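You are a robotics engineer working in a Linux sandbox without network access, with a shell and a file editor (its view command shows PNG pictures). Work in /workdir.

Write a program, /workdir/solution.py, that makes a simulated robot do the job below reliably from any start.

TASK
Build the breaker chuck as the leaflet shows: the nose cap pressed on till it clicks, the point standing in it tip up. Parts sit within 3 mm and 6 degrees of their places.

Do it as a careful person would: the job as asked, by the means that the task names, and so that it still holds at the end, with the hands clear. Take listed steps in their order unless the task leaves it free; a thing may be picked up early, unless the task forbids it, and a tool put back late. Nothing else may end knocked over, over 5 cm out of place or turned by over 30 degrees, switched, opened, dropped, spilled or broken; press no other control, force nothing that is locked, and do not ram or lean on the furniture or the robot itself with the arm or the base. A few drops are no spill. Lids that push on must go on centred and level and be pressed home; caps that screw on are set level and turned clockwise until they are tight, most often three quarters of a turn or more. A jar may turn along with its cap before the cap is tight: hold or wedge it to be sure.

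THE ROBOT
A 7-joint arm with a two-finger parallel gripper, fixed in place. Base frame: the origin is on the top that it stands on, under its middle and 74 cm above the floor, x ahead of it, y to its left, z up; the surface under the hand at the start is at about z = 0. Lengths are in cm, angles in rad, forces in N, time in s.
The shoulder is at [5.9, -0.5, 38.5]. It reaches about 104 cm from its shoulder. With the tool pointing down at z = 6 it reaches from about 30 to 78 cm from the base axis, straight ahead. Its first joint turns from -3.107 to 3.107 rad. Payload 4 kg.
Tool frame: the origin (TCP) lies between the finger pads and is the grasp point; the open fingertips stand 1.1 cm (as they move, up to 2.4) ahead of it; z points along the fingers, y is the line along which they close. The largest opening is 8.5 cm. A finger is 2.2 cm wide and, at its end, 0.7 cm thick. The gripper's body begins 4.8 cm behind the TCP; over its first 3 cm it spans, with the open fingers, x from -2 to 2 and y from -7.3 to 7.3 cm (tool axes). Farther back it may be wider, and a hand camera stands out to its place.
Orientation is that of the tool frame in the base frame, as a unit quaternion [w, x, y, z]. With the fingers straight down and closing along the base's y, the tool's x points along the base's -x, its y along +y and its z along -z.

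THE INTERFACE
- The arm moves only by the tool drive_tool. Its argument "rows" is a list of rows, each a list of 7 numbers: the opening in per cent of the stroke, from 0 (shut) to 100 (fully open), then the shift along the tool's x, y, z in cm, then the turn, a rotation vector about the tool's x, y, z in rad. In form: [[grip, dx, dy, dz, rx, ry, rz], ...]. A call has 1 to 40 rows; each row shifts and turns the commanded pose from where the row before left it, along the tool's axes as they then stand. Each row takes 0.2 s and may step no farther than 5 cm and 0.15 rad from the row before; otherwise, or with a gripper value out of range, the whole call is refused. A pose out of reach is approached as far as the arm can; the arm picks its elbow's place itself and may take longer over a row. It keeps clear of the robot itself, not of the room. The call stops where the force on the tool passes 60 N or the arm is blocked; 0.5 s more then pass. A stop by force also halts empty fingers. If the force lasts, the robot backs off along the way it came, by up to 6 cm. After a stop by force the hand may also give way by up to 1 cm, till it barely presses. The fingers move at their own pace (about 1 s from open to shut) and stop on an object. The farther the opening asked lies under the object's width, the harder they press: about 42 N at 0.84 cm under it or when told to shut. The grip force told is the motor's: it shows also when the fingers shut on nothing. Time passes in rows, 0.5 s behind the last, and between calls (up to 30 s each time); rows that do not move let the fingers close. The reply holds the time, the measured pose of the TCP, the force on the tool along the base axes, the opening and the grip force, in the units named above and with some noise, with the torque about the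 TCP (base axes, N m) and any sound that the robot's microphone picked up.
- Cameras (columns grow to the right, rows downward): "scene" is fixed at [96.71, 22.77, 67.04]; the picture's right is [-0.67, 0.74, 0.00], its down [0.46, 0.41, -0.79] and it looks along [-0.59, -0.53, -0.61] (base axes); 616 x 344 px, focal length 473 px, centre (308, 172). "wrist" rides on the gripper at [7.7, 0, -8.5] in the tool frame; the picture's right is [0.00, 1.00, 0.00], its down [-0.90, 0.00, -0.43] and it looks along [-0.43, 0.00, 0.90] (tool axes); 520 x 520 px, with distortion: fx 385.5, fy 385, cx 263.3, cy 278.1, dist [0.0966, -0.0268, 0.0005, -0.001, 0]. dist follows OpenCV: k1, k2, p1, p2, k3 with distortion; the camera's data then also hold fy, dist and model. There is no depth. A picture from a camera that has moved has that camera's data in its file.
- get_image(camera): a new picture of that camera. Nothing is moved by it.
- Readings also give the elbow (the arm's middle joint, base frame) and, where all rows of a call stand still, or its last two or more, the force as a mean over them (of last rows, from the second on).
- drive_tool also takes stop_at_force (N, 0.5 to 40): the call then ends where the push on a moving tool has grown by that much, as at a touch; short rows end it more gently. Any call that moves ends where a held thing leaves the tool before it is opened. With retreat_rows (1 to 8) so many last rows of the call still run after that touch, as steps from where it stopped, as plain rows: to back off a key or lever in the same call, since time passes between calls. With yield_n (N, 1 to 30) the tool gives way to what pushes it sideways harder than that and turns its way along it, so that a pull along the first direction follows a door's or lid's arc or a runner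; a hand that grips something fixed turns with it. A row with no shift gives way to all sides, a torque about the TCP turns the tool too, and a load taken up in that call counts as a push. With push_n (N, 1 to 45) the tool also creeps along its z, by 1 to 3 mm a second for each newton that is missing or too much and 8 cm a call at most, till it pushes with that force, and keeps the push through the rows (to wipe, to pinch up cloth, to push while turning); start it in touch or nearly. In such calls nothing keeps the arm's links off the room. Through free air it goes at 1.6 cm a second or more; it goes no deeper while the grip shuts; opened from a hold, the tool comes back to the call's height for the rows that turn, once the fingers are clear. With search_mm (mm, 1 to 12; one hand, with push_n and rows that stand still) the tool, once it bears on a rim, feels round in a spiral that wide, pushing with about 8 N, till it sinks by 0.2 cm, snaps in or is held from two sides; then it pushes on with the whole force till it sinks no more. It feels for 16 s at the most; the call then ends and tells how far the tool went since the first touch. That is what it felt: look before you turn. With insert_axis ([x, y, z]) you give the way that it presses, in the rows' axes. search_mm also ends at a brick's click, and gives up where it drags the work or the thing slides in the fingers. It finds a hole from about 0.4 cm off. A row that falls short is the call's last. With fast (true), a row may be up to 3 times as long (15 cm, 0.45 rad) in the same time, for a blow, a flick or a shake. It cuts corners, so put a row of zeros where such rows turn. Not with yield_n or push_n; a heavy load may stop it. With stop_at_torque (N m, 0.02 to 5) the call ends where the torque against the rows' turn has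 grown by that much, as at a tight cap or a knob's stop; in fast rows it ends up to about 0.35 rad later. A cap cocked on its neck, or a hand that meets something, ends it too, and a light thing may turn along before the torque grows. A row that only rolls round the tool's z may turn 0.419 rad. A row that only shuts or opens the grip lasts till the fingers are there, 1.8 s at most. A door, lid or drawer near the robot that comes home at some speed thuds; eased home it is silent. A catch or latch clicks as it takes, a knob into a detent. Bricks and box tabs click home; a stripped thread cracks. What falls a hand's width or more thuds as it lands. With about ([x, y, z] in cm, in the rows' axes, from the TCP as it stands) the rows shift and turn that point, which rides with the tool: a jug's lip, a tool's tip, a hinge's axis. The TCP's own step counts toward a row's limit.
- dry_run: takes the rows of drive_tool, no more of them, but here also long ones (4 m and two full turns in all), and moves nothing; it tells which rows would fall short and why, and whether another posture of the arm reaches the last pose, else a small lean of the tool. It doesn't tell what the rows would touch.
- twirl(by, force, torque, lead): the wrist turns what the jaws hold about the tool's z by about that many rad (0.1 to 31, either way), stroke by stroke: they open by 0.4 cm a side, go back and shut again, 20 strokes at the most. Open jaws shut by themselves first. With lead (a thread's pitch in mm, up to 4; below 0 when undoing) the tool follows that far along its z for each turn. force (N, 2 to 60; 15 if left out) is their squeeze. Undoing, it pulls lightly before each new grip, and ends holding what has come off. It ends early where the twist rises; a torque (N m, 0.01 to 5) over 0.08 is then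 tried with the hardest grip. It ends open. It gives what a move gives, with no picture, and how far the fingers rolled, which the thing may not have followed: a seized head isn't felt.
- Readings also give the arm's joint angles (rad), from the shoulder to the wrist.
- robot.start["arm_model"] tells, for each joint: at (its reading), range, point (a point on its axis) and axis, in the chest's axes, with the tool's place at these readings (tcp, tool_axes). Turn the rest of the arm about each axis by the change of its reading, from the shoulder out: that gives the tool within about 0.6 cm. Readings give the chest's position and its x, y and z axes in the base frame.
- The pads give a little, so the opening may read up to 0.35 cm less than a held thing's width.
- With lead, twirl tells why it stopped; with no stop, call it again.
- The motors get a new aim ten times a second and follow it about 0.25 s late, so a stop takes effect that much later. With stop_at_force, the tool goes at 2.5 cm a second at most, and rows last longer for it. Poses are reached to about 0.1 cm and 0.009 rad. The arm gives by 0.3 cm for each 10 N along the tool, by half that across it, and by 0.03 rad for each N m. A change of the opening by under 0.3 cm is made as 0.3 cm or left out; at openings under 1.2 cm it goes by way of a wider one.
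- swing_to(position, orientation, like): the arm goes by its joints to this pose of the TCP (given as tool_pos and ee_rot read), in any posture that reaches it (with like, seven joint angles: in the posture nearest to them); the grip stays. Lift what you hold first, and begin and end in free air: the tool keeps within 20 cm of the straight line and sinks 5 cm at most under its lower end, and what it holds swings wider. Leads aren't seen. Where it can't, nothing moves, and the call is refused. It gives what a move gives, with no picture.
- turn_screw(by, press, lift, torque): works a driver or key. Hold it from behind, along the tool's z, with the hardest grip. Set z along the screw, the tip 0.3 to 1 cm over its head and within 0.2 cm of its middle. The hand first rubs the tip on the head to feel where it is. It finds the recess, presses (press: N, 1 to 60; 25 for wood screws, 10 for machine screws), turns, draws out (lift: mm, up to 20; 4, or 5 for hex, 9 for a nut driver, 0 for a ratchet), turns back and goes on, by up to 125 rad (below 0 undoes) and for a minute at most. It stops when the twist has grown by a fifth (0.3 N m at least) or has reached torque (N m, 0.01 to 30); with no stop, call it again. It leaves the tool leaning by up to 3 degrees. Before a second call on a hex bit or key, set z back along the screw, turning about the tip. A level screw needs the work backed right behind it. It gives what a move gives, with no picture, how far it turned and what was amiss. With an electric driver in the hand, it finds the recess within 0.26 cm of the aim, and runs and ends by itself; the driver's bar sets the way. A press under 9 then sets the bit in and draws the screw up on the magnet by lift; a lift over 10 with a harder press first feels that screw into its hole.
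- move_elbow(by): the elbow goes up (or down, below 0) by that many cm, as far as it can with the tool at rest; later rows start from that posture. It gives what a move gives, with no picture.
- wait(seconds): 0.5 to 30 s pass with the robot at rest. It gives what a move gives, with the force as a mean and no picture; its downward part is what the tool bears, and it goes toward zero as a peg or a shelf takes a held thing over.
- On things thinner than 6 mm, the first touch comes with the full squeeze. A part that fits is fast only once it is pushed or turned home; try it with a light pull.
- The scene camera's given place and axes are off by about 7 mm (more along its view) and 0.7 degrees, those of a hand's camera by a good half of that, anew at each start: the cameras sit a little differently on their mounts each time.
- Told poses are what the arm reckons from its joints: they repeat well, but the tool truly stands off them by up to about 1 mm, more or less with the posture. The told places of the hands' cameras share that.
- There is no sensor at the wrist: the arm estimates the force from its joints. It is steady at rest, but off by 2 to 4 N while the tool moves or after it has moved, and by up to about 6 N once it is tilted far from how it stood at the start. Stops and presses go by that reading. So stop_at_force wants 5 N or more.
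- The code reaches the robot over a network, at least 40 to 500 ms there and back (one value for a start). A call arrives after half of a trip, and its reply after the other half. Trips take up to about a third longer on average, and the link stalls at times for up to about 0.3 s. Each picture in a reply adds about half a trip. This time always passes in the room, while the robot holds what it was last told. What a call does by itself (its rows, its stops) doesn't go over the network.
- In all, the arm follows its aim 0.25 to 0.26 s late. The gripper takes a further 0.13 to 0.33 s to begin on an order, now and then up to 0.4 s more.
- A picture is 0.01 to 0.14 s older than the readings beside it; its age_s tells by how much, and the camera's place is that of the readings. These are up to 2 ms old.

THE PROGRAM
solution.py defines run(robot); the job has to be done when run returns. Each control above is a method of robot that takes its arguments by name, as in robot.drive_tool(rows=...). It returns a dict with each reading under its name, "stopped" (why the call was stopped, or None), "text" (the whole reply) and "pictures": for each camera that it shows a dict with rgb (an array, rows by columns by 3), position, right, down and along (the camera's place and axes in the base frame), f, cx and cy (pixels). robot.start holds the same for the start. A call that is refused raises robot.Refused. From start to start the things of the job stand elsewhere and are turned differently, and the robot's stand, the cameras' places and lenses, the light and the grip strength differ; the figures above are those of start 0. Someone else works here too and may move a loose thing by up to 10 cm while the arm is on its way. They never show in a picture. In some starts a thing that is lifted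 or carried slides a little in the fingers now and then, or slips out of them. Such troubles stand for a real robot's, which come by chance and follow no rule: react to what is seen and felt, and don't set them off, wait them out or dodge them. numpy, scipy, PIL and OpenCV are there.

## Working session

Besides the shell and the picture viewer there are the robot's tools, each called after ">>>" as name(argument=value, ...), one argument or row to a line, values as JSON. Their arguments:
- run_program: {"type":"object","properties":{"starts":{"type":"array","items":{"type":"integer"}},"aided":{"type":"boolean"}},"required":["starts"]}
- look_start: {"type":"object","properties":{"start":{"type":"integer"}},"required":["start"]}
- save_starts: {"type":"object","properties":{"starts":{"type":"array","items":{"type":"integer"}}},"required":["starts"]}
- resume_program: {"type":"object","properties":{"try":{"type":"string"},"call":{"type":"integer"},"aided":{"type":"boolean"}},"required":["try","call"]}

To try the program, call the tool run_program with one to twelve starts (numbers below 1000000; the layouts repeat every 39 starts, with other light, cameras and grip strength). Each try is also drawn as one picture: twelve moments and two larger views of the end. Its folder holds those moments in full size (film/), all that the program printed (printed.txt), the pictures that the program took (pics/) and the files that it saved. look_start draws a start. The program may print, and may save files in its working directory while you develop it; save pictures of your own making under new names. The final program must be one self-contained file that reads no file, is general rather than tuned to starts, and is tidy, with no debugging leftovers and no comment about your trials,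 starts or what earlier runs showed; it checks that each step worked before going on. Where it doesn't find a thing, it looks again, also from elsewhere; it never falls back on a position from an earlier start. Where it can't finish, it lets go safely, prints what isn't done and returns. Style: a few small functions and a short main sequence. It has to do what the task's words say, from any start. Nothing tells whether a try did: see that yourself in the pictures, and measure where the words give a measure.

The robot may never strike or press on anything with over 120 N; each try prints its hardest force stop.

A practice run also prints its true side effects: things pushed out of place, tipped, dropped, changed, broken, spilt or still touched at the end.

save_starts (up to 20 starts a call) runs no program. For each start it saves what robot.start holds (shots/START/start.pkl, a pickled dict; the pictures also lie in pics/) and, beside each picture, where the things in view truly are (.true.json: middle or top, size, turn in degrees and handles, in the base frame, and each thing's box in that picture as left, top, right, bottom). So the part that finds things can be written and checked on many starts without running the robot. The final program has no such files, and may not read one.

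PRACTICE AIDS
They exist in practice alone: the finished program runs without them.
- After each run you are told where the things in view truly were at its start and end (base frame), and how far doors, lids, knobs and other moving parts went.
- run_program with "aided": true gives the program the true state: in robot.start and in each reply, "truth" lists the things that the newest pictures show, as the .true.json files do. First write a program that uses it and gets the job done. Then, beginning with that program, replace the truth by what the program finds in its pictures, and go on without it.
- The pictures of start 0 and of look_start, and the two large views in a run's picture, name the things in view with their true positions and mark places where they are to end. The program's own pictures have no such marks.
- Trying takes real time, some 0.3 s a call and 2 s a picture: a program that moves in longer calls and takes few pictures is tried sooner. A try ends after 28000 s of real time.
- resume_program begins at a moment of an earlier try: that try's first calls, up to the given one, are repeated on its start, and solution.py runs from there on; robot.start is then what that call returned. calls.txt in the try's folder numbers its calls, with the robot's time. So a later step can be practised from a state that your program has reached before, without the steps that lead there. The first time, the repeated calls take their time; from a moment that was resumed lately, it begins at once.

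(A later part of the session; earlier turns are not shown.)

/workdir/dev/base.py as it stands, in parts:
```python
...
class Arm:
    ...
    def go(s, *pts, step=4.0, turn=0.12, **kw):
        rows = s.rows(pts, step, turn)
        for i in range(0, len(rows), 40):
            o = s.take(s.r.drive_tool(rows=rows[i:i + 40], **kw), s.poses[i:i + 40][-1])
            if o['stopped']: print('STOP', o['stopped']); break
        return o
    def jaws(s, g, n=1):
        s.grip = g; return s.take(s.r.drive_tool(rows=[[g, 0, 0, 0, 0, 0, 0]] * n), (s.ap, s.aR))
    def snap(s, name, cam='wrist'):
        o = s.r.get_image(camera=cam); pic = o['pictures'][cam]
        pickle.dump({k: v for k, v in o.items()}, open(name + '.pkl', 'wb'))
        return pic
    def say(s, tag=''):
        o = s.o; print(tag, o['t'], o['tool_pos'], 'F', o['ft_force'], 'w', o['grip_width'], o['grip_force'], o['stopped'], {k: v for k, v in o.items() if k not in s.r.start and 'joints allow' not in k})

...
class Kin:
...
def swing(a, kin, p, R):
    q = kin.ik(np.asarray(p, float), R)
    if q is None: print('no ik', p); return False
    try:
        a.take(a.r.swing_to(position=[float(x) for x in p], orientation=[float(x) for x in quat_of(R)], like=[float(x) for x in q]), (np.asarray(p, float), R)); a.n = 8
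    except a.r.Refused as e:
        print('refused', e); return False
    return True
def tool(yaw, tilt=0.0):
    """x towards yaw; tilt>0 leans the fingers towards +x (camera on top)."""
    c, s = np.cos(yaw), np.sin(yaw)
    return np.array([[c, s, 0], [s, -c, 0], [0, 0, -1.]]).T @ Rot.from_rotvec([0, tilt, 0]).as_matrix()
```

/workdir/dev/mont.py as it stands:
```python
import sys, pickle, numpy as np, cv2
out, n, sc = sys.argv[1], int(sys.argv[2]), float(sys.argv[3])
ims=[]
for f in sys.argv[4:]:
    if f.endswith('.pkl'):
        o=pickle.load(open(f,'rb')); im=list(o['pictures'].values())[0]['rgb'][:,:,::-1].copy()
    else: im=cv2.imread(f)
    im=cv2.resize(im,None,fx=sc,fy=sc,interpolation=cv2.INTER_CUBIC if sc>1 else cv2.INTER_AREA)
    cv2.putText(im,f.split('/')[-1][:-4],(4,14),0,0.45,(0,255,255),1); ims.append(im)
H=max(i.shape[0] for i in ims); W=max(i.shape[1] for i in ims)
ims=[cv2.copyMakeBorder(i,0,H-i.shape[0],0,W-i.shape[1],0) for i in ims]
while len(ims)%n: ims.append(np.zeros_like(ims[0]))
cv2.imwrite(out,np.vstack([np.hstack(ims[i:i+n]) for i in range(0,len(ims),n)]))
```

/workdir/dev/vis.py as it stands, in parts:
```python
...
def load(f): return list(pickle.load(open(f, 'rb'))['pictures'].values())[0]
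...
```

```bash
cd /workdir; cut -c1-220 $(ls -d runs/* | tail -1)/printed.txt | head -90
```

```text
above 5.2 [64.51, -21.4, 9.19] F [0.6, 1.2, 2.2] w 3.2 0.0 None {}
at 7.5 [64.52, -21.44, 6.22] F [0.0, 0.5, 2.4] w 3.2 0.0 None {}
grip 9.2 [64.5, -21.43, 6.23] F [0.0, 0.5, 2.3] w 1.2 41.8 None {'mean force': [0.13, 0.37, 2.41]}
lift 10.7 [64.44, -21.44, 9.16] F [1.0, 0.8, 0.1] w 1.2 41.7 None {}
hover 17.9 [47.47, -20.05, 8.02] F [1.8, -1.3, -0.1] w 1.2 41.7 None {}
STOP stopped in row 10: the force on the tool changed by as much as was asked; the commanded pose now lies on the row's line, as far along as the tool got
in [ 47.48367315 -20.00932308   6.16630829] 20.8 [47.52, -20.04, 6.61] F [0.3, -0.4, 1.7] w 1.2 41.6 stopped in row 10: the force on the tool changed by as much as was asked; the commanded pose now lies on the row's line
   truth locking roller [69.7, -20.6, 3.4] 0
   truth locking roller [48.5, -19.9, 3.8] 0
above 30.2 [68.68, -20.8, 9.21] F [0.5, 1.2, 2.2] w 3.04 0.1 None {}
at 32.4 [68.71, -20.76, 6.2] F [0.9, 0.1, 1.3] w 3.04 0.2 None {}
grip 34.1 [68.71, -20.76, 6.24] F [1.1, 0.3, 1.6] w 1.2 41.4 None {'mean force': [1.02, 0.25, 1.49]}
lift 35.5 [68.63, -20.77, 9.14] F [0.3, -0.7, 0.8] w 1.2 42.1 None {}
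hover 49.5 [53.53, -19.08, 8.04] F [0.3, 1.1, -0.3] w 1.2 41.9 None {}
STOP stopped in row 10: the force on the tool changed by as much as was asked; the commanded pose now lies on the row's line, as far along as the tool got
in [ 53.53632685 -19.05067692   6.16630829] 52.5 [53.48, -19.1, 6.65] F [-0.8, 0.2, 1.1] w 1.2 41.7 stopped in row 10: the force on the tool changed by as much as was asked; the commanded pose now lies on the row's line,
   truth locking roller [52.5, -19.3, 3.8] 0
ring at 64.2 [48.7, -32.31, 2.78] F [0.6, 0.0, 1.2] w 8.49 0.0 None {}
grip 0.0 66.3 [48.69, -32.3, 2.8] F [0.3, 0.3, 1.0] w 6.0 0.0 None {'mean force': [0.52, 0.26, 1.06]}
grip 0.2 67.5 [48.7, -32.3, 2.8] F [0.3, 0.5, 0.9] w 6.0 0.0 None {'mean force': [0.41, 0.4, 1.02]}
grip 0.5 69.0 [48.7, -32.3, 2.81] F [0.8, 0.8, 1.2] w 5.91 17.1 None {'mean force': [0.49, 0.61, 1.09]}
grip 1.0 70.6 [48.69, -32.28, 2.83] F [-0.1, 0.6, 1.8] w 5.91 39.4 None {'mean force': [0.43, 0.55, 1.48]}
lift 73.5 [48.61, -32.21, 19.83] F [1.0, 0.9, 0.1] w 5.91 40.1 None {}
hover 78.3 [50.52, -19.51, 14.39] F [0.6, 0.2, -0.8] w 5.91 40.5 None {}
STOP stopped in row 28: the force on the tool changed by as much as was asked; the commanded pose now lies on the row's line, as far along as the tool got
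in [ 50.51       -19.53         6.20192272] 85.0 [50.49, -19.57, 6.42] F [0.0, 0.5, 3.0] w 5.91 40.5 stopped in row 28: the force on the tool changed by as much as was asked; the commanded pose now lies on the row's line
   truth locking ring [50.5, -19.6, 4.7] 0
spring at 97.5 [18.83, -28.6, 3.0] F [1.2, 1.3, 1.3] w 6.07 0.1 None {}
grip 0.0 99.6 [18.82, -28.61, 3.03] F [1.0, 1.3, 1.4] w 3.61 0.2 None {'mean force': [0.92, 1.25, 1.28]}
grip 0.2 101.2 [18.82, -28.61, 3.04] F [1.0, 1.6, 1.6] w 3.61 17.6 None {'mean force': [1.0, 1.27, 1.48]}
grip 0.5 102.5 [18.82, -28.61, 3.04] F [0.9, 1.4, 1.5] w 3.61 17.8 None {'mean force': [1.01, 1.39, 1.6]}
grip 1.0 103.9 [18.82, -28.61, 3.05] F [1.0, 1.4, 1.4] w 3.61 40.0 None {'mean force': [1.03, 1.38, 1.46]}
lift 106.9 [18.79, -28.52, 20.06] F [0.3, 1.2, 0.8] w 3.61 39.9 None {}
hover 111.4 [50.53, -19.54, 14.63] F [1.4, 0.3, -0.7] w 3.61 40.1 None {}
STOP stopped in row 22: the force on the tool changed by as much as was asked; the commanded pose now lies on the row's line, as far along as the tool got
in [ 50.51       -19.53         8.51248608] 116.8 [50.54, -19.54, 8.73] F [-0.4, 0.4, 2.1] w 3.61 40.3 stopped in row 22: the force on the tool changed by as much as was asked; the commanded pose now lies on the row's li
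   truth coil spring [50.6, -19.6, 6.9] 0
buffer at 129.3 [28.82, -37.9, 2.47] F [2.0, 0.7, 0.3] w 6.55 0.1 None {}
grip 0.0 131.3 [28.82, -37.9, 2.46] F [1.3, 0.2, 0.5] w 3.96 1.1 None {'mean force': [1.63, 0.44, 0.36]}
grip 0.2 132.8 [28.82, -37.89, 2.47] F [-0.5, 0.0, 0.8] w 3.84 1.9 None {'mean force': [0.1, 0.04, 1.16]}
grip 0.5 134.4 [28.82, -37.89, 2.47] F [-0.3, 0.1, 1.1] w 3.56 1.1 None {'mean force': [-0.47, 0.04, 1.32]}
grip 1.0 135.8 [28.8, -37.91, 2.57] F [-0.2, 1.8, 4.0] w 3.04 3.7 None {'mean force': [-0.4, 1.34, 3.29]}
lift 138.9 [28.79, -37.87, 19.49] F [0.0, -1.1, 1.2] w 3.04 3.5 None {}
hover 142.7 [50.46, -19.5, 14.04] F [-0.9, 1.2, 0.9] w 3.04 3.6 None {}
STOP stopped in row 6: the force on the tool changed by as much as was asked; the commanded pose now lies on the row's line, as far along as the tool got
in [ 50.51      -19.53       10.3641711] 144.7 [50.55, -19.54, 13.22] F [0.0, 1.8, 0.3] w 3.04 3.8 stopped in row 6: the force on the tool changed by as much as was asked; the commanded pose now lies on the row's line, a
   truth buffer ring [50.7, -19.3, 10.9] 33
sleeve at 157.5 [27.11, -14.51, 4.04] F [0.3, 1.7, 1.8] w 7.91 0.1 None {}
grip 0.0 159.6 [27.11, -14.51, 4.05] F [0.6, 1.7, 2.0] w 5.45 0.0 None {'mean force': [0.5, 1.51, 1.92]}
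grip 0.2 160.8 [27.11, -14.52, 4.07] F [-0.1, 1.4, 2.0] w 5.31 30.4 None {'mean force': [0.1, 1.41, 2.11]}
grip 0.5 162.1 [27.11, -14.53, 4.07] F [-0.6, 1.4, 2.2] w 5.31 21.2 None {'mean force': [-0.18, 1.46, 2.0]}
grip 1.0 163.5 [27.11, -14.53, 4.08] F [-0.6, 1.4, 2.5] w 5.31 40.8 None {'mean force': [-0.52, 1.34, 2.54]}
lift 166.6 [27.02, -14.43, 21.02] F [-0.2, 2.1, -0.1] w 5.31 40.4 None {}
hover 170.7 [50.56, -19.53, 15.62] F [-0.4, 0.6, -0.1] w 5.31 40.7 None {}
STOP stopped in row 6: the force on the tool changed by as much as was asked; the commanded pose now lies on the row's line, as far along as the tool got
in [ 50.51       -19.53         9.53291665] 172.6 [50.63, -19.49, 14.91] F [1.5, 1.3, 1.4] w 5.31 40.3 stopped in row 6: the force on the tool changed by as much as was asked; the commanded pose now lies on the row's lin
   truth grip sleeve [50.6, -19.5, 10.9] 18
cap at 184.5 [29.32, -28.21, 2.72] F [0.8, 1.1, 0.7] w 6.33 0.0 None {}
grip 0.0 186.4 [29.3, -28.19, 2.71] F [0.7, 1.2, 1.3] w 3.84 0.2 None {'mean force': [0.74, 1.25, 1.09]}
grip 0.2 188.2 [29.3, -28.19, 2.73] F [1.2, 1.0, 1.7] w 3.61 1.8 None {'mean force': [0.85, 1.19, 1.51]}
grip 0.5 189.8 [29.3, -28.19, 2.75] F [1.0, 1.0, 1.5] w 3.4 4.0 None {'mean force': [0.98, 0.97, 1.54]}
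grip 1.0 191.4 [29.3, -28.19, 2.69] F [0.8, 0.9, 0.9] w 3.04 9.6 None {'mean force': [0.61, 0.97, 1.93]}
lift 194.3 [29.29, -28.16, 19.75] F [1.3, 0.7, 0.6] w 3.04 9.5 None {}
hover 197.8 [50.64, -19.4, 14.84] F [-1.1, 3.4, 12.4] w 3.13 11.8 None {}
STOP stopped in row 3: the force on the tool changed by as much as was asked; the commanded pose now lies on the row's line, as far along as the tool got
in [ 50.51       -19.53        12.18927544] 199.4 [50.67, -19.33, 14.8] F [1.2, 2.4, 4.5] w 3.08 10.4 stopped in row 3: the force on the tool changed by as much as was asked; the commanded pose now lies on the row's line
STOP stopped in row 15: the force on the tool changed by as much as was asked; the commanded pose now lies on the row's line, as far along as the tool got
press 203.4 [50.63, -19.49, 14.78] F [0.8, 0.9, 3.7] w 2.99 12.3 stopped in row 15: the force on the tool changed by as much as was asked; the commanded pose now lies on the row's line, as far along as the tool got {'sto
t: 203.4
tool_pos: [50.63, -19.49, 14.78]
ee_rot: [0.003, 0.95, -0.312, -0.002]
ft_force: [0.8, 0.9, 3.7]
ft_torque: [0.1, 0.16, -0.07]
grip_width: 2.99
grip_force: 12.3
joint angles: [-0.408, 0.738, 0.003, 1.693, 0.005, 0.714, -0.229]
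elbow: [31.79, -11.69, 69.61]
joints allow a turn about the tool's z of: [3.665, -4.189]
chest position: [0.01, -0.0, 38.46]
chest axes: [[1.0, 0.0, 0.0001], [0.0, 1.0, 0.0], [-0.0001, 0.0, 1.0]]
stopped in row 15: the force on the tool changed by as much as was asked; the commanded pose now lies on the row's line, as far along as the tool got
   truth rubber nose cap [50.6, -19.4, 13.3] 1
point at 217.7 [74.17, -19.94, 12.17] F [-1.3, 1.4, -0.2] w 4.53 0.1 None {}
grip 219.6 [74.19, -19.92, 12.21] F [-0.8, 1.4, 0.0] w 1.79 41.4 None {'mean force': [-0.96, 1.43, -0.14]}
hover 227.1 [50.64, -19.63, 24.19] F [-1.1, 0.6, 6.6] w 1.79 41.9 None {}
STOP stopped in row 4: the force on the tool changed by as much as was asked; the commanded pose now lies on the row's line, as far along as the tool got
in 228.8 [50.66, -19.69, 24.07] F [0.0, 0.8, 1.7] w 1.79 41.6 stopped in row 4: the force on the tool changed by as much as was asked; the commanded pose now lies on the row's line, as far along as the tool got {'stopped
   truth locking ring [50.5, -19.6, 4.7] 0
   truth buffer ring [50.5, -19.6, 8.7] 0
   truth grip sleeve [50.5, -19.6, 7.7] 0
```

```bash
cd /workdir; python dev/mont.py view/a.png 4 0.95 runs/007_start0/{r0_above,r0_grip,r0_high,r0_hover,r1_above,r1_hover,r1_out,ring_above,ring_lift,ring_hover,ring_out,spring_above,spring_lift,spring_hover,spring_out,buffer_above}.pkl; python dev/mont.py view/b.png 4 0.95 runs/007_start0/{buffer_at,buffer_lift,buffer_hover,sleeve_above,sleeve_lift,sleeve_pre,cap_above,cap_at,cap_lift,point_above,point_lift,point_out}.pkl
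```

```text
(no output)
```

View /workdir/view/a.png

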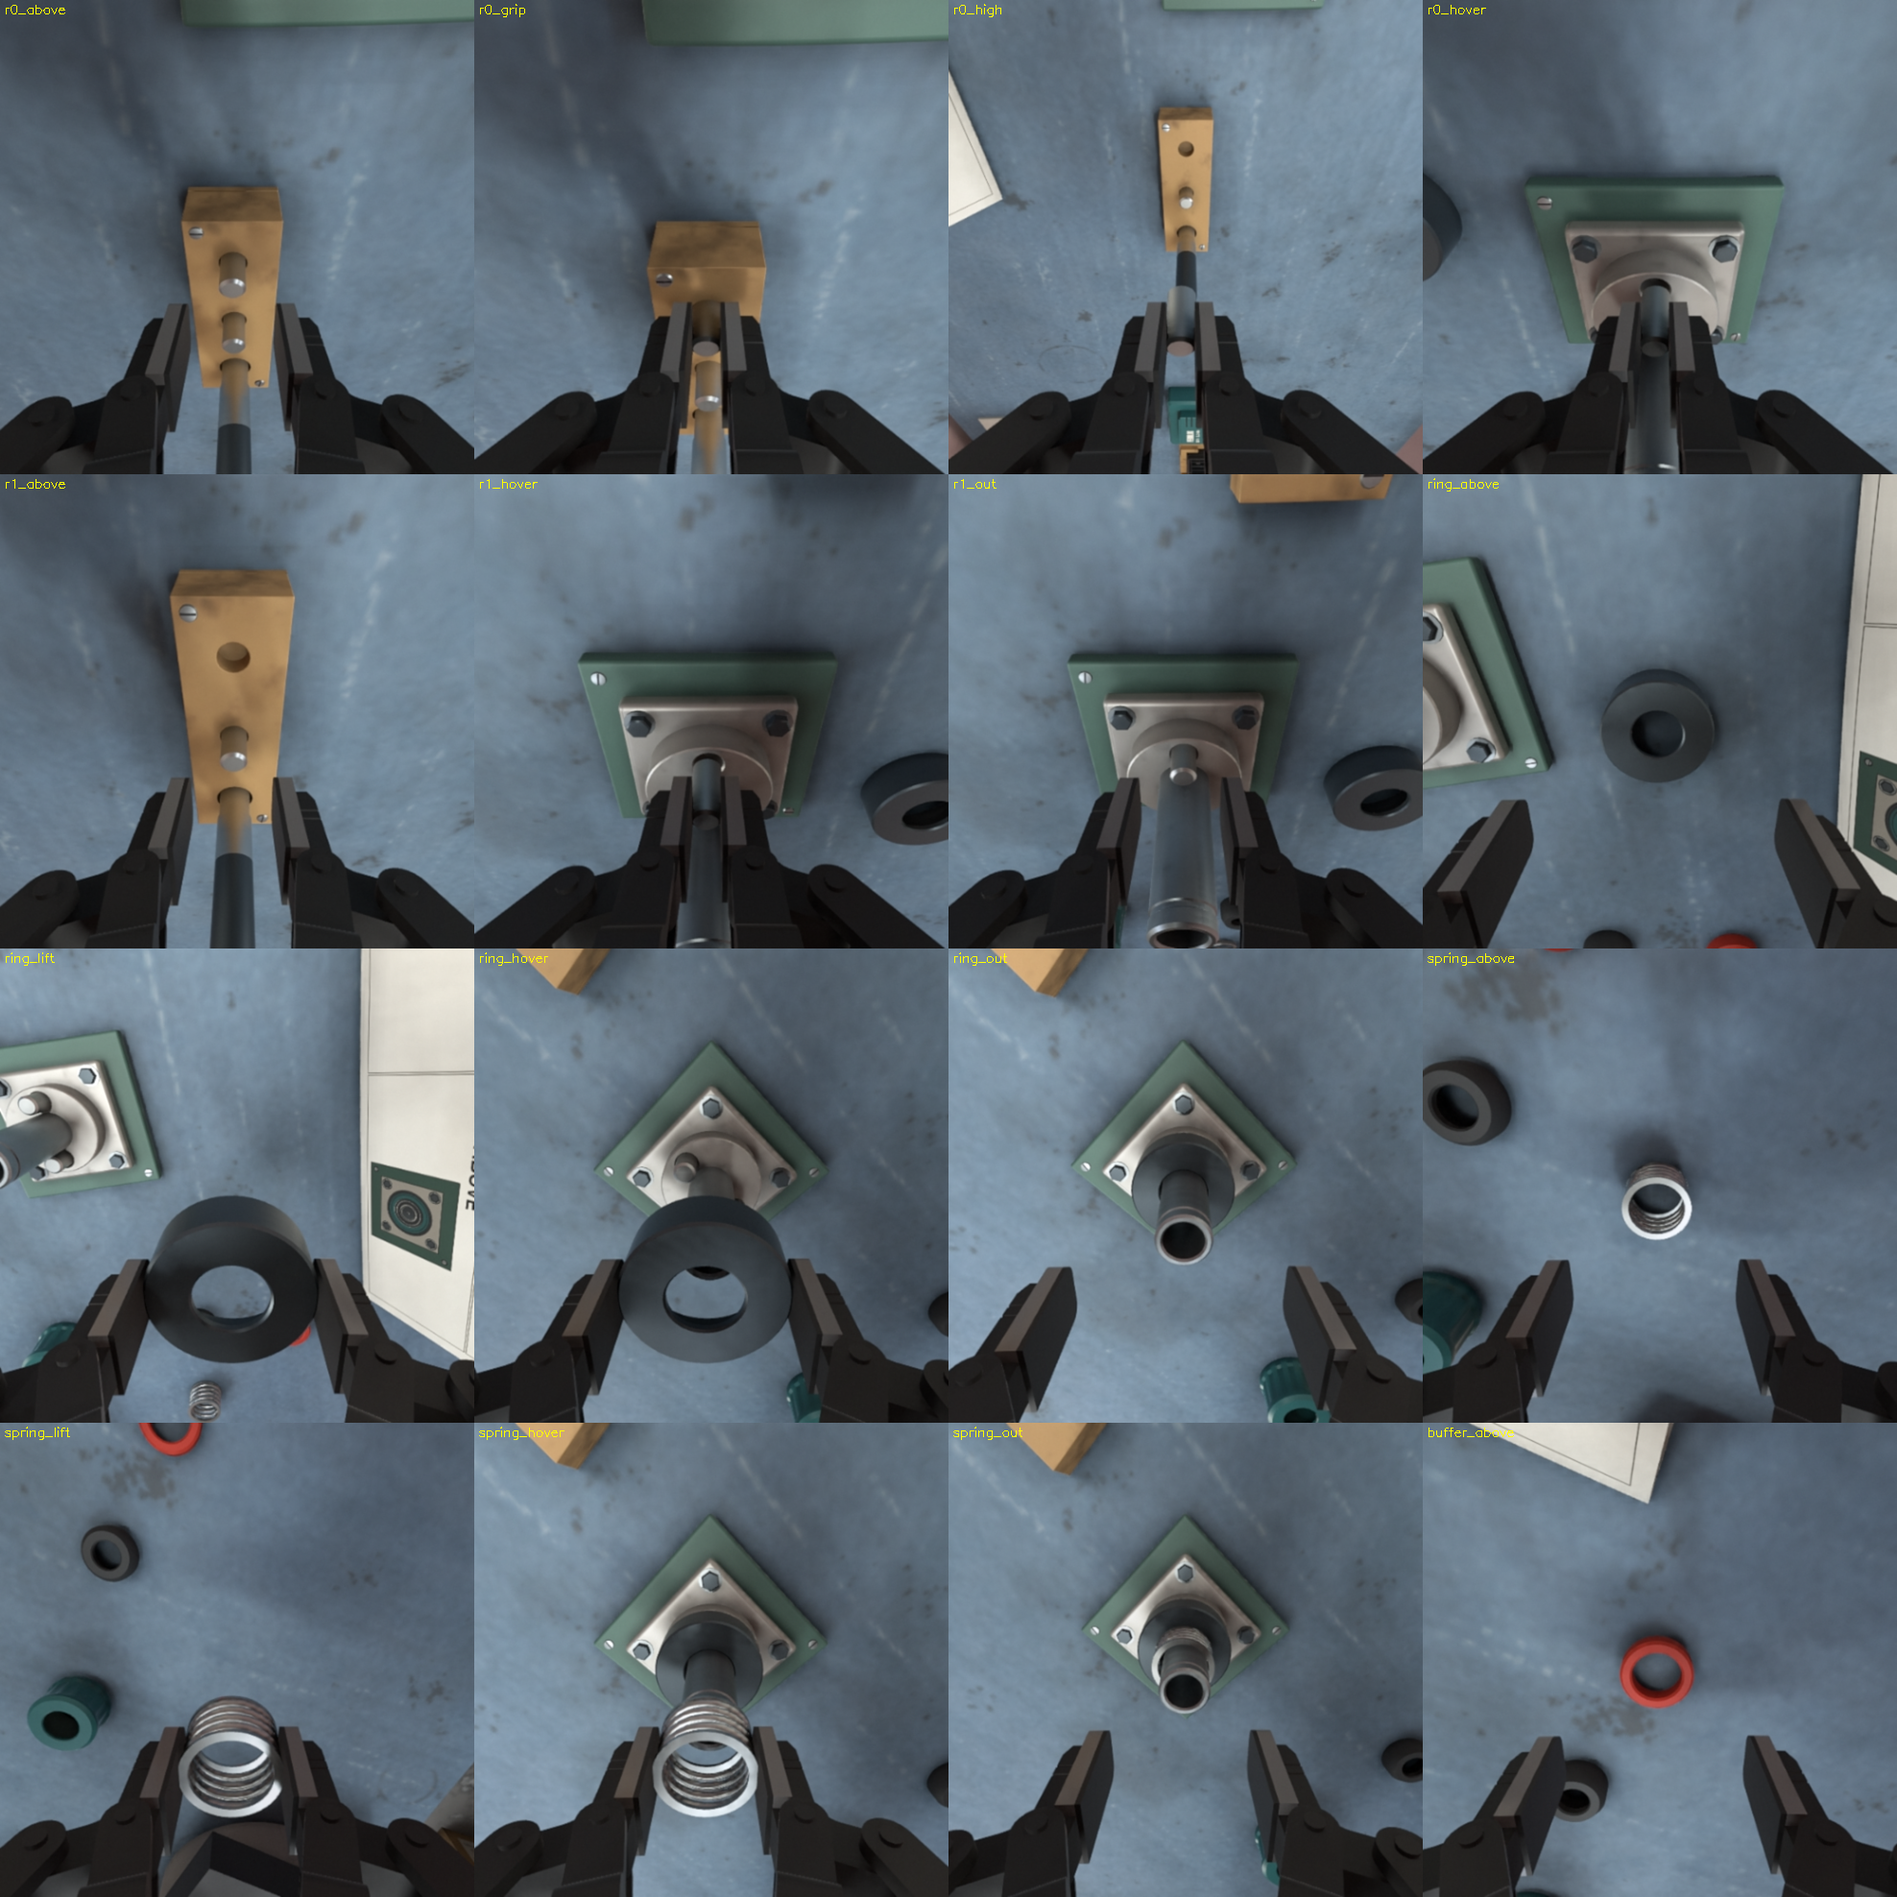

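View /workdir/view/b.png

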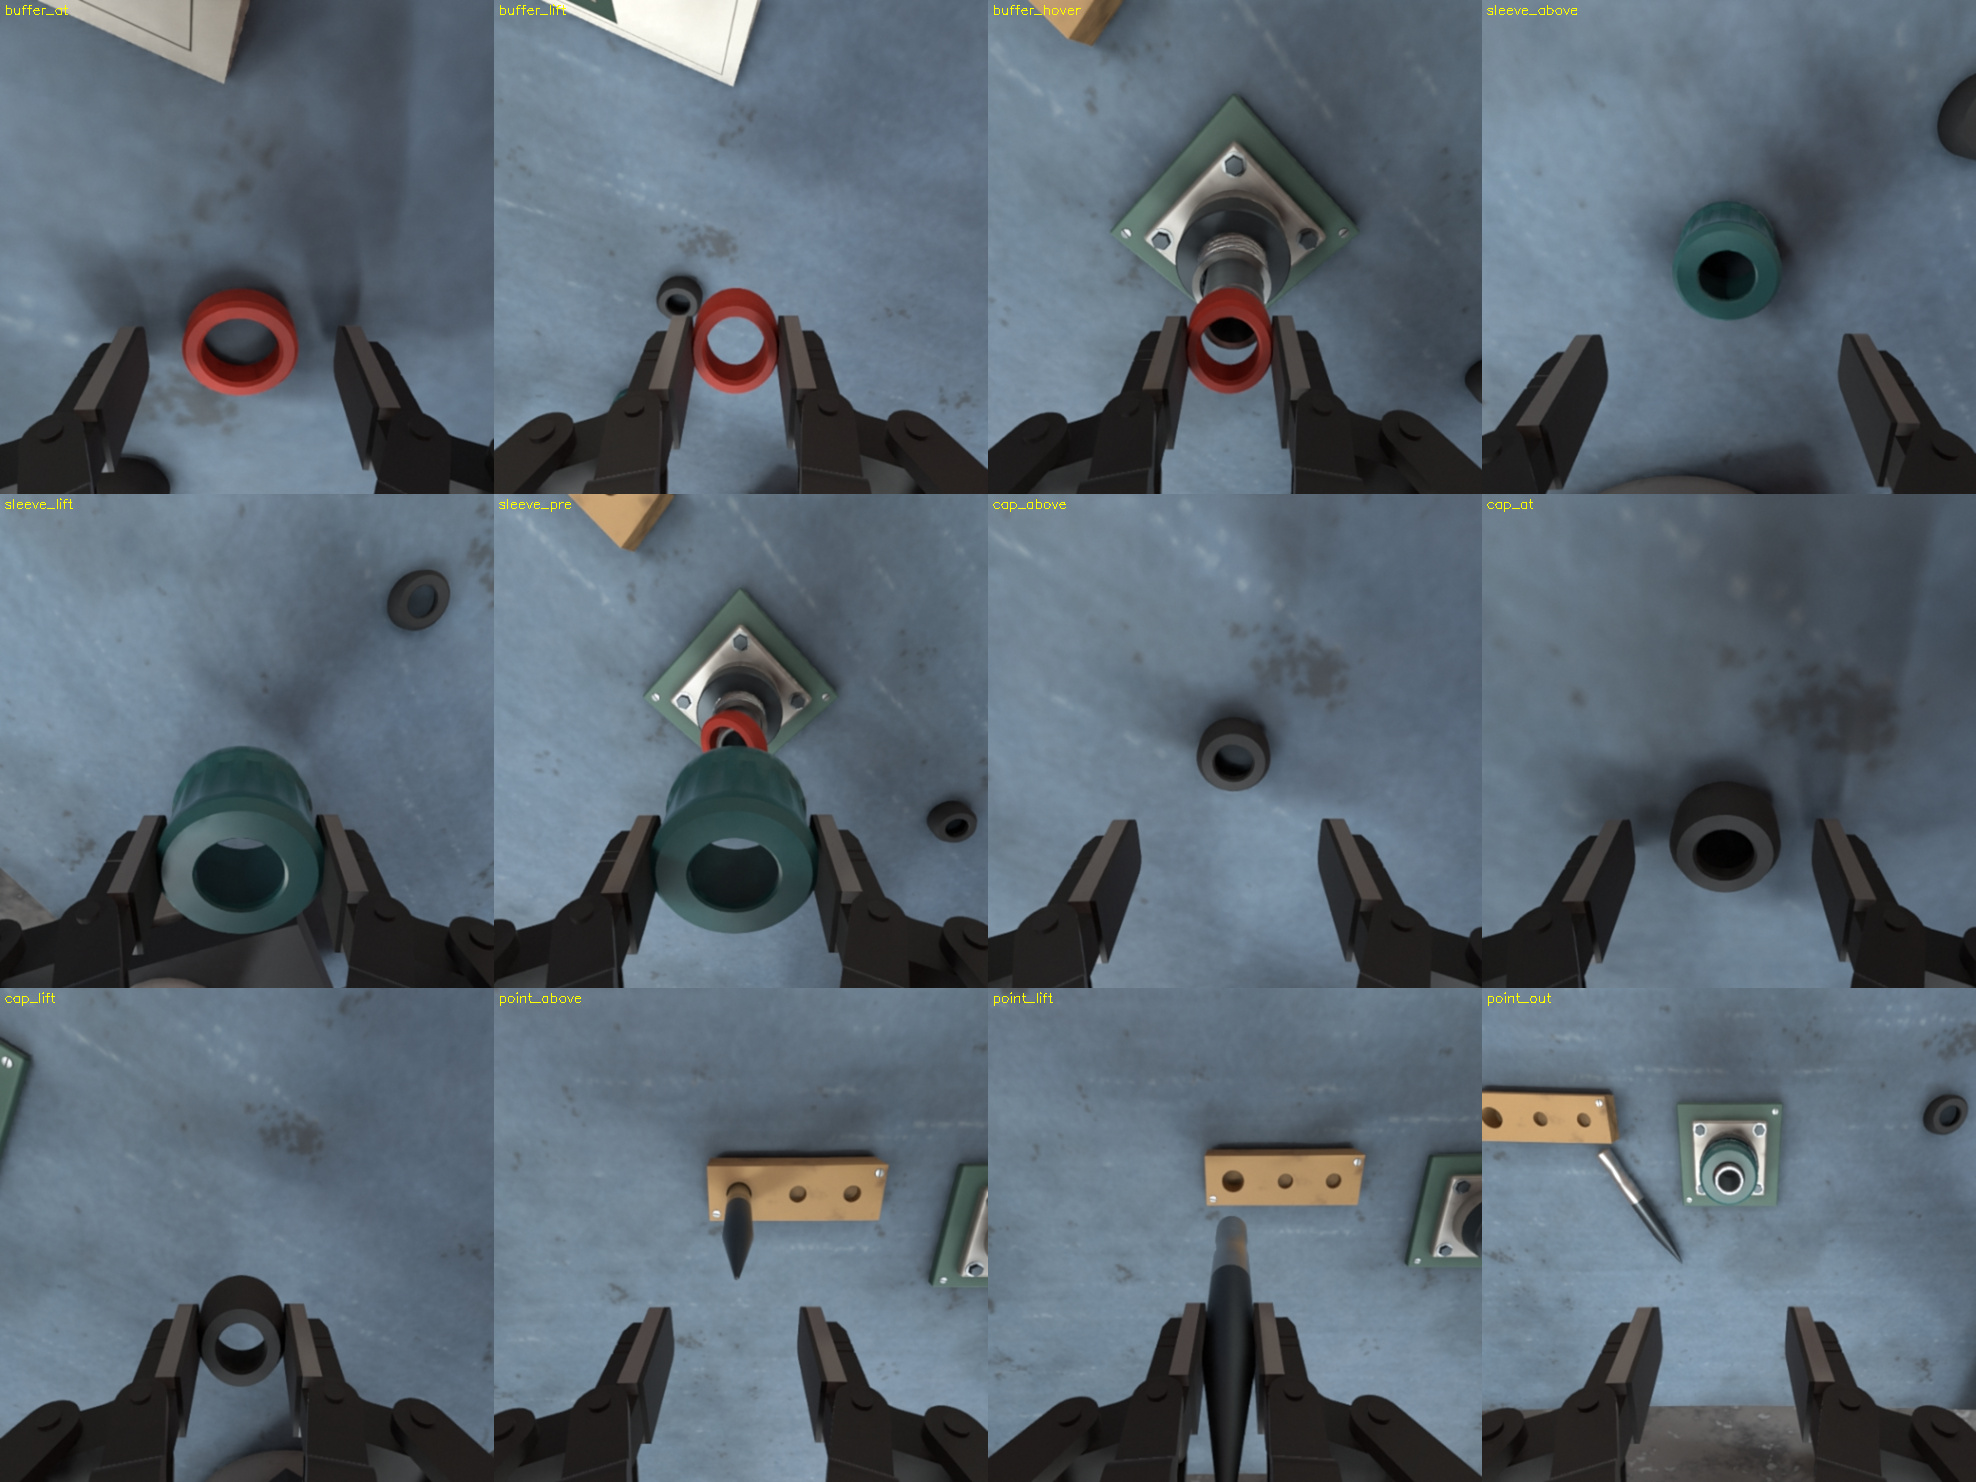

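```bash
cd /workdir; awk '$2>116 && $2<126' runs/007_start0/calls.txt; cat > dev/e5.py <<'E'
Z = np.array([0, 0, 1.])
def tip(w): return np.sqrt(5.75 ** 2 - (w / 2 - .55) ** 2) - 3.3
def pct(w): return min(100, w / 8.5 * 100)
def truth(a, name):
    for t in a.r.get_image(camera='scene')['truth']:
        if name in t['name']: print('   truth', t['name'], t['centre'], t['tilt'], t['foot_top_z'])
def run(robot):
    a = Arm(robot); kin = Kin(pickle.loads(START)); S = np.array([50.51, -19.53, 0])
    for name, c, w, g, h, seat, low, yaw in (('buffer', [28.8, -37.9, 0], 4, 3.88, 1.1, 8.1, .2, -60), ('sleeve', [27.1, -14.5, 0], 5.4, 4.4, 4, 5.7, 2, -20), ('cap', [29.3, -28.2, 0], 3.8, 3.65, 1.7, 9.7, .4, -50)):
        n = name; c = np.array(c)
        R = tool(np.radians(yaw)); p = c + (low + tip(w)) * Z; a.jaws(pct(w + 2.5))
        swing(a, kin, p + 20 * Z, R); a.go((p + 7 * Z, R)); a.snap(f'{n}_above')
        a.go((p + 2 * Z, R)); a.go((p, R), step=.5, stop_at_force=8); a.say(n + ' at')
        a.jaws(pct(g), 3); a.say(f'grip')
        a.snap(f'{n}_grip')
        a.go((p + 3 * Z, R), step=1); a.go((p + 17 * Z, R)); a.say('lift'); a.snap(f'{n}_lift')
        R = tool(np.radians(-36)); p = S + (low + tip(w)) * Z
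        swing(a, kin, p + 17 * Z, R); a.snap(f'{n}_pre'); a.go((p + 11.8 * Z, R)); a.say('hover'); a.snap(f'{n}_hover')
        a.go((p + (seat - .1) * Z, R), step=.15, stop_at_force=6); a.say(f'in {p + seat * Z}'); a.snap(f'{n}_in')
        a.jaws(pct(w + 1.5)); a.go((a.ap + 5 * Z, R)); a.snap(f'{n}_out'); truth(a, name)
        if n == 'cap':
            a.jaws(pct(2)); p = S + (11.4 + tip(2)) * Z; a.go((p + 1.7 * Z, R)); a.snap('cap_prepress')
            a.go((p - .8 * Z, R), step=.1, stop_at_force=6); a.say(f'touch {p}'); truth(a, name)
            for i in range(9):
                a.go((a.ap - .2 * Z, R), step=.1); a.say('press'); truth(a, name)
                if a.o['ft_force'][2] > 35: break
            a.snap('cap_press'); a.go((a.ap + 5 * Z, R)); a.snap('cap_done'); truth(a, name)
        a.go((a.ap + 8 * Z, R))
    c = np.array([74.2, -19.9, 0])
    R = tool(np.radians(-81)); p = c + 12.2 * Z; a.jaws(pct(4.5))
    swing(a, kin, p + 10 * Z, R); a.snap('point_above'); a.go((p, R), step=.5, stop_at_force=8); a.say('point at'); a.snap('point_at')
    a.jaws(0); a.say('grip'); a.go((p + 4 * Z, R), step=1); a.go((p + 14 * Z, R)); a.snap('point_lift'); truth(a, 'point')
    p = S + 11.8 * Z; a.go((p + 14 * Z, R)); a.snap('point_pre'); a.go((p + 12 * Z, R)); a.say('hover'); a.snap('point_hover'); truth(a, 'point')
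    a.go((p + 1 * Z, R), step=.2, stop_at_force=8); a.say('in'); a.snap('point_in')
    a.jaws(pct(4.5)); a.go((a.ap + 10 * Z, R)); a.snap('point_out'); truth(a, '')
E
sed -i "s/o\['stopped'\], {k: v for k, v in o.items() if k not in s.r.start and 'joints allow' not in k})/(o['stopped'] or '')[:30], {k: v for k, v in o.items() if k not in ('text', 'stopped', 't', 'tool_pos', 'ee_rot', 'ft_force', 'ft_torque', 'grip_width', 'grip_force', 'joint angles', 'elbow', 'chest position', 'chest axes', 'truth', 'pictures', 'arm_model', 'mean force') and 'joints allow' not in k and 'stopped in' not in k})/; s/print('STOP', o\['stopped'\]); break/break/" dev/base.py
(cat dev/base.py dev/e5.py; python -c "
import pickle
d=pickle.load(open('shots/0/start.pkl','rb')); print('START =',pickle.dumps({k:d[k] for k in ('arm_model','chest axes','chest position')}))") > solution.py
```

```text
94 116.8 s drive_tool
95 117.0 s get_image
96 118.3 s drive_tool
97 119.7 s drive_tool
98 119.8 s get_image
99 120.9 s drive_tool
100 121.1 s get_image
101 122.6 s drive_tool
102 125.0 s swing_to
```

>>> resume_program(
  try="runs/007_start0",
  call=99,
  aided=true,
)

```text
start 0: the program ran to its end; ended at 254 s after 115 calls; force stops 0; side effects: none; picture: runs/008_start0/film.png
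truly, at the start (base frame, cm): locking roller middle [69.7, -20.6, 3.4], turned -171.0 degrees; locking roller middle [65.5, -21.3, 3.4], turned -171.0 degrees; locking ring middle [48.7, -32.3, 1.1], turned -19.0 degrees; coil spring middle [18.8, -28.6, 1.2], turned -153.0 degrees; buffer ring middle [28.8, -37.9, 0.6], turned -36.0 degrees; grip sleeve middle [27.1, -14.5, 2.0], turned -75.0 degrees; short breaker point middle [74.2, -19.9, 8.4], turned -171.0 degrees; rubber nose cap middle [29.3, -28.2, 0.9], turned -6.0 degrees; chuck leaflet middle [55.5, -51.1, 13.3], turned -171.0 degrees
truly, at the end (base frame, cm): locking ring middle [50.5, -19.6, 4.7], turned -55.0 degrees; grip sleeve middle [50.5, -19.5, 7.7], turned -91.0 degrees; short breaker point middle [50.5, -19.6, 14.0], turned -171.0 degrees; rubber nose cap middle [50.5, -19.6, 10.7], turned 9.0 degrees; chuck leaflet middle [55.5, -51.1, 13.3], turned -171.0 degrees
5, 1.3, 1.3] w 3.68 1.4  {}
lift 189.7 [29.27, -28.16, 19.73] F [-0.1, 1.3, 1.1] w 3.68 1.4  {}
hover 193.3 [50.54, -19.5, 14.43] F [-0.1, -0.1, 0.4] w 3.73 2.4  {}
in [ 50.51       -19.53        12.38927544] 197.5 [50.49, -19.6, 12.56] F [1.5, 1.1, 0.6] w 3.8 5.7 stopped in row 15: the force o {}
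   truth rubber nose cap [50.5, -19.6, 10.8] 0 [9.9, 11.6]
touch [ 50.51       -19.53        13.83236426] 207.7 [50.58, -19.46, 14.05] F [0.1, 1.3, 1.9] w 1.96 0.0 stopped in row 19: the force o {}
   truth rubber nose cap [50.5, -19.6, 10.8] 0 [9.9, 11.6]
press 208.9 [50.57, -19.5, 14.04] F [-0.6, 1.1, 5.2] w 1.96 0.4  {}
   truth rubber nose cap [50.5, -19.6, 10.8] 0 [9.9, 11.6]
press 210.2 [50.57, -19.51, 14.03] F [-1.5, 2.0, 9.4] w 1.96 0.0  {}
   truth rubber nose cap [50.5, -19.6, 10.8] 0 [9.9, 11.6]
press 211.4 [50.56, -19.54, 13.96] F [-1.1, 3.2, 5.2] w 1.96 0.3  {'heard': 'snap'}
   truth rubber nose cap [50.5, -19.6, 10.7] 0 [9.8, 11.5]
press 212.7 [50.55, -19.52, 13.93] F [-2.4, 2.6, 14.3] w 1.96 0.8  {}
   truth rubber nose cap [50.5, -19.6, 10.7] 0 [9.8, 11.5]
press 213.9 [50.57, -19.53, 13.93] F [-4.1, 3.4, 20.0] w 2.0 1.5  {}
   truth rubber nose cap [50.5, -19.6, 10.7] 0 [9.8, 11.5]
press 215.2 [50.57, -19.53, 13.93] F [-5.1, 3.9, 23.7] w 2.0 1.4  {}
   truth rubber nose cap [50.5, -19.6, 10.7] 0 [9.8, 11.5]
press 216.4 [50.57, -19.52, 13.93] F [-6.5, 4.4, 27.6] w 2.0 1.2  {}
   truth rubber nose cap [50.5, -19.6, 10.7] 0 [9.8, 11.5]
press 217.7 [50.58, -19.52, 13.93] F [-7.7, 4.9, 31.5] w 2.0 1.7  {}
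   truth rubber nose cap [50.5, -19.6, 10.7] 0 [9.8, 11.5]
press 218.9 [50.6, -19.51, 13.92] F [-8.5, 4.6, 35.2] w 2.05 3.1  {}
   truth rubber nose cap [50.5, -19.6, 10.7] 0 [9.8, 11.5]
   truth rubber nose cap [50.5, -19.6, 10.7] 0 [9.8, 11.5]
point at 232.4 [74.17, -19.87, 12.12] F [0.1, 0.7, 0.7] w 4.55 0.0  {}
grip 234.4 [74.19, -19.87, 12.2] F [0.3, 0.9, 1.0] w 1.79 41.5  {}
   truth short breaker point [74.2, -19.9, 22.5] 0 [14.4, 30.5]
hover 243.1 [50.55, -19.55, 23.81] F [0.7, 0.4, -1.4] w 1.79 42.0  {}
   truth short breaker point [50.6, -19.6, 20.0] 0 [12.0, 28.0]
in 250.9 [50.55, -19.58, 17.8] F [0.7, 1.2, -0.9] w 1.79 41.1 stopped in row 33: the force o {}
   truth locking ring [50.5, -19.6, 4.7] 0 [3.6, 5.7]
   truth grip sleeve [50.5, -19.5, 7.7] 0 [5.7, 9.7]
   truth short breaker point [50.5, -19.6, 14.0] 0 [6.0, 22.0]
   truth rubber nose cap [50.5, -19.6, 10.7] 0 [9.8, 11.5]
   truth chuck leaflet [55.5, -51.1, 13.3] 0 [0.0, 26.5]
```

```bash
cd /workdir; cut -c1-220 $(ls -d runs/* | tail -1)/printed.txt | head -30
```

```text
buffer at 129.1 [28.76, -37.83, 2.42] F [0.8, 0.6, 1.4] w 6.55 0.0  {}
grip 130.9 [28.77, -37.83, 2.45] F [-0.1, 0.8, 0.8] w 3.91 1.5  {}
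lift 134.2 [28.81, -37.94, 19.53] F [-0.2, 0.1, 1.4] w 3.91 1.6  {}
hover 138.0 [50.57, -19.55, 14.26] F [1.4, 0.8, 0.3] w 3.91 2.1  {}
in [ 50.51      -19.53       10.5641711] 141.2 [50.5, -19.6, 12.99] F [0.9, 0.8, 0.5] w 3.91 2.1 stopped in row 12: the force o {}
   truth buffer ring [50.5, -19.6, 10.8] 14 [9.5, 12.0]
sleeve at 153.4 [27.11, -14.51, 3.97] F [0.5, 0.6, 1.8] w 7.91 0.1  {}
grip 155.4 [27.11, -14.51, 3.99] F [0.1, 0.6, 2.5] w 5.31 33.5  {}
lift 158.7 [27.04, -14.48, 21.01] F [0.5, 1.0, 0.9] w 5.31 34.2  {}
hover 162.8 [50.54, -19.55, 15.81] F [-0.1, 0.8, 0.6] w 5.31 34.5  {}
in [ 50.51       -19.53         9.73291665] 172.6 [50.54, -19.54, 9.73] F [-0.3, 1.5, 5.5] w 5.31 34.2  {}
   truth grip sleeve [50.5, -19.5, 7.7] 0 [5.7, 9.7]
cap at 184.6 [29.33, -28.18, 2.64] F [0.5, 1.3, 0.2] w 6.33 0.0  {}
grip 186.5 [29.31, -28.19, 2.66] F [0.5, 1.3, 1.3] w 3.68 1.4  {}
lift 189.7 [29.27, -28.16, 19.73] F [-0.1, 1.3, 1.1] w 3.68 1.4  {}
hover 193.3 [50.54, -19.5, 14.43] F [-0.1, -0.1, 0.4] w 3.73 2.4  {}
in [ 50.51       -19.53        12.38927544] 197.5 [50.49, -19.6, 12.56] F [1.5, 1.1, 0.6] w 3.8 5.7 stopped in row 15: the force o {}
   truth rubber nose cap [50.5, -19.6, 10.8] 0 [9.9, 11.6]
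touch [ 50.51       -19.53        13.83236426] 207.7 [50.58, -19.46, 14.05] F [0.1, 1.3, 1.9] w 1.96 0.0 stopped in row 19: the force o {}
   truth rubber nose cap [50.5, -19.6, 10.8] 0 [9.9, 11.6]
press 208.9 [50.57, -19.5, 14.04] F [-0.6, 1.1, 5.2] w 1.96 0.4  {}
   truth rubber nose cap [50.5, -19.6, 10.8] 0 [9.9, 11.6]
press 210.2 [50.57, -19.51, 14.03] F [-1.5, 2.0, 9.4] w 1.96 0.0  {}
   truth rubber nose cap [50.5, -19.6, 10.8] 0 [9.9, 11.6]
press 211.4 [50.56, -19.54, 13.96] F [-1.1, 3.2, 5.2] w 1.96 0.3  {'heard': 'snap'}
   truth rubber nose cap [50.5, -19.6, 10.7] 0 [9.8, 11.5]
press 212.7 [50.55, -19.52, 13.93] F [-2.4, 2.6, 14.3] w 1.96 0.8  {}
   truth rubber nose cap [50.5, -19.6, 10.7] 0 [9.8, 11.5]
press 213.9 [50.57, -19.53, 13.93] F [-4.1, 3.4, 20.0] w 2.0 1.5  {}
   truth rubber nose cap [50.5, -19.6, 10.7] 0 [9.8, 11.5]
```

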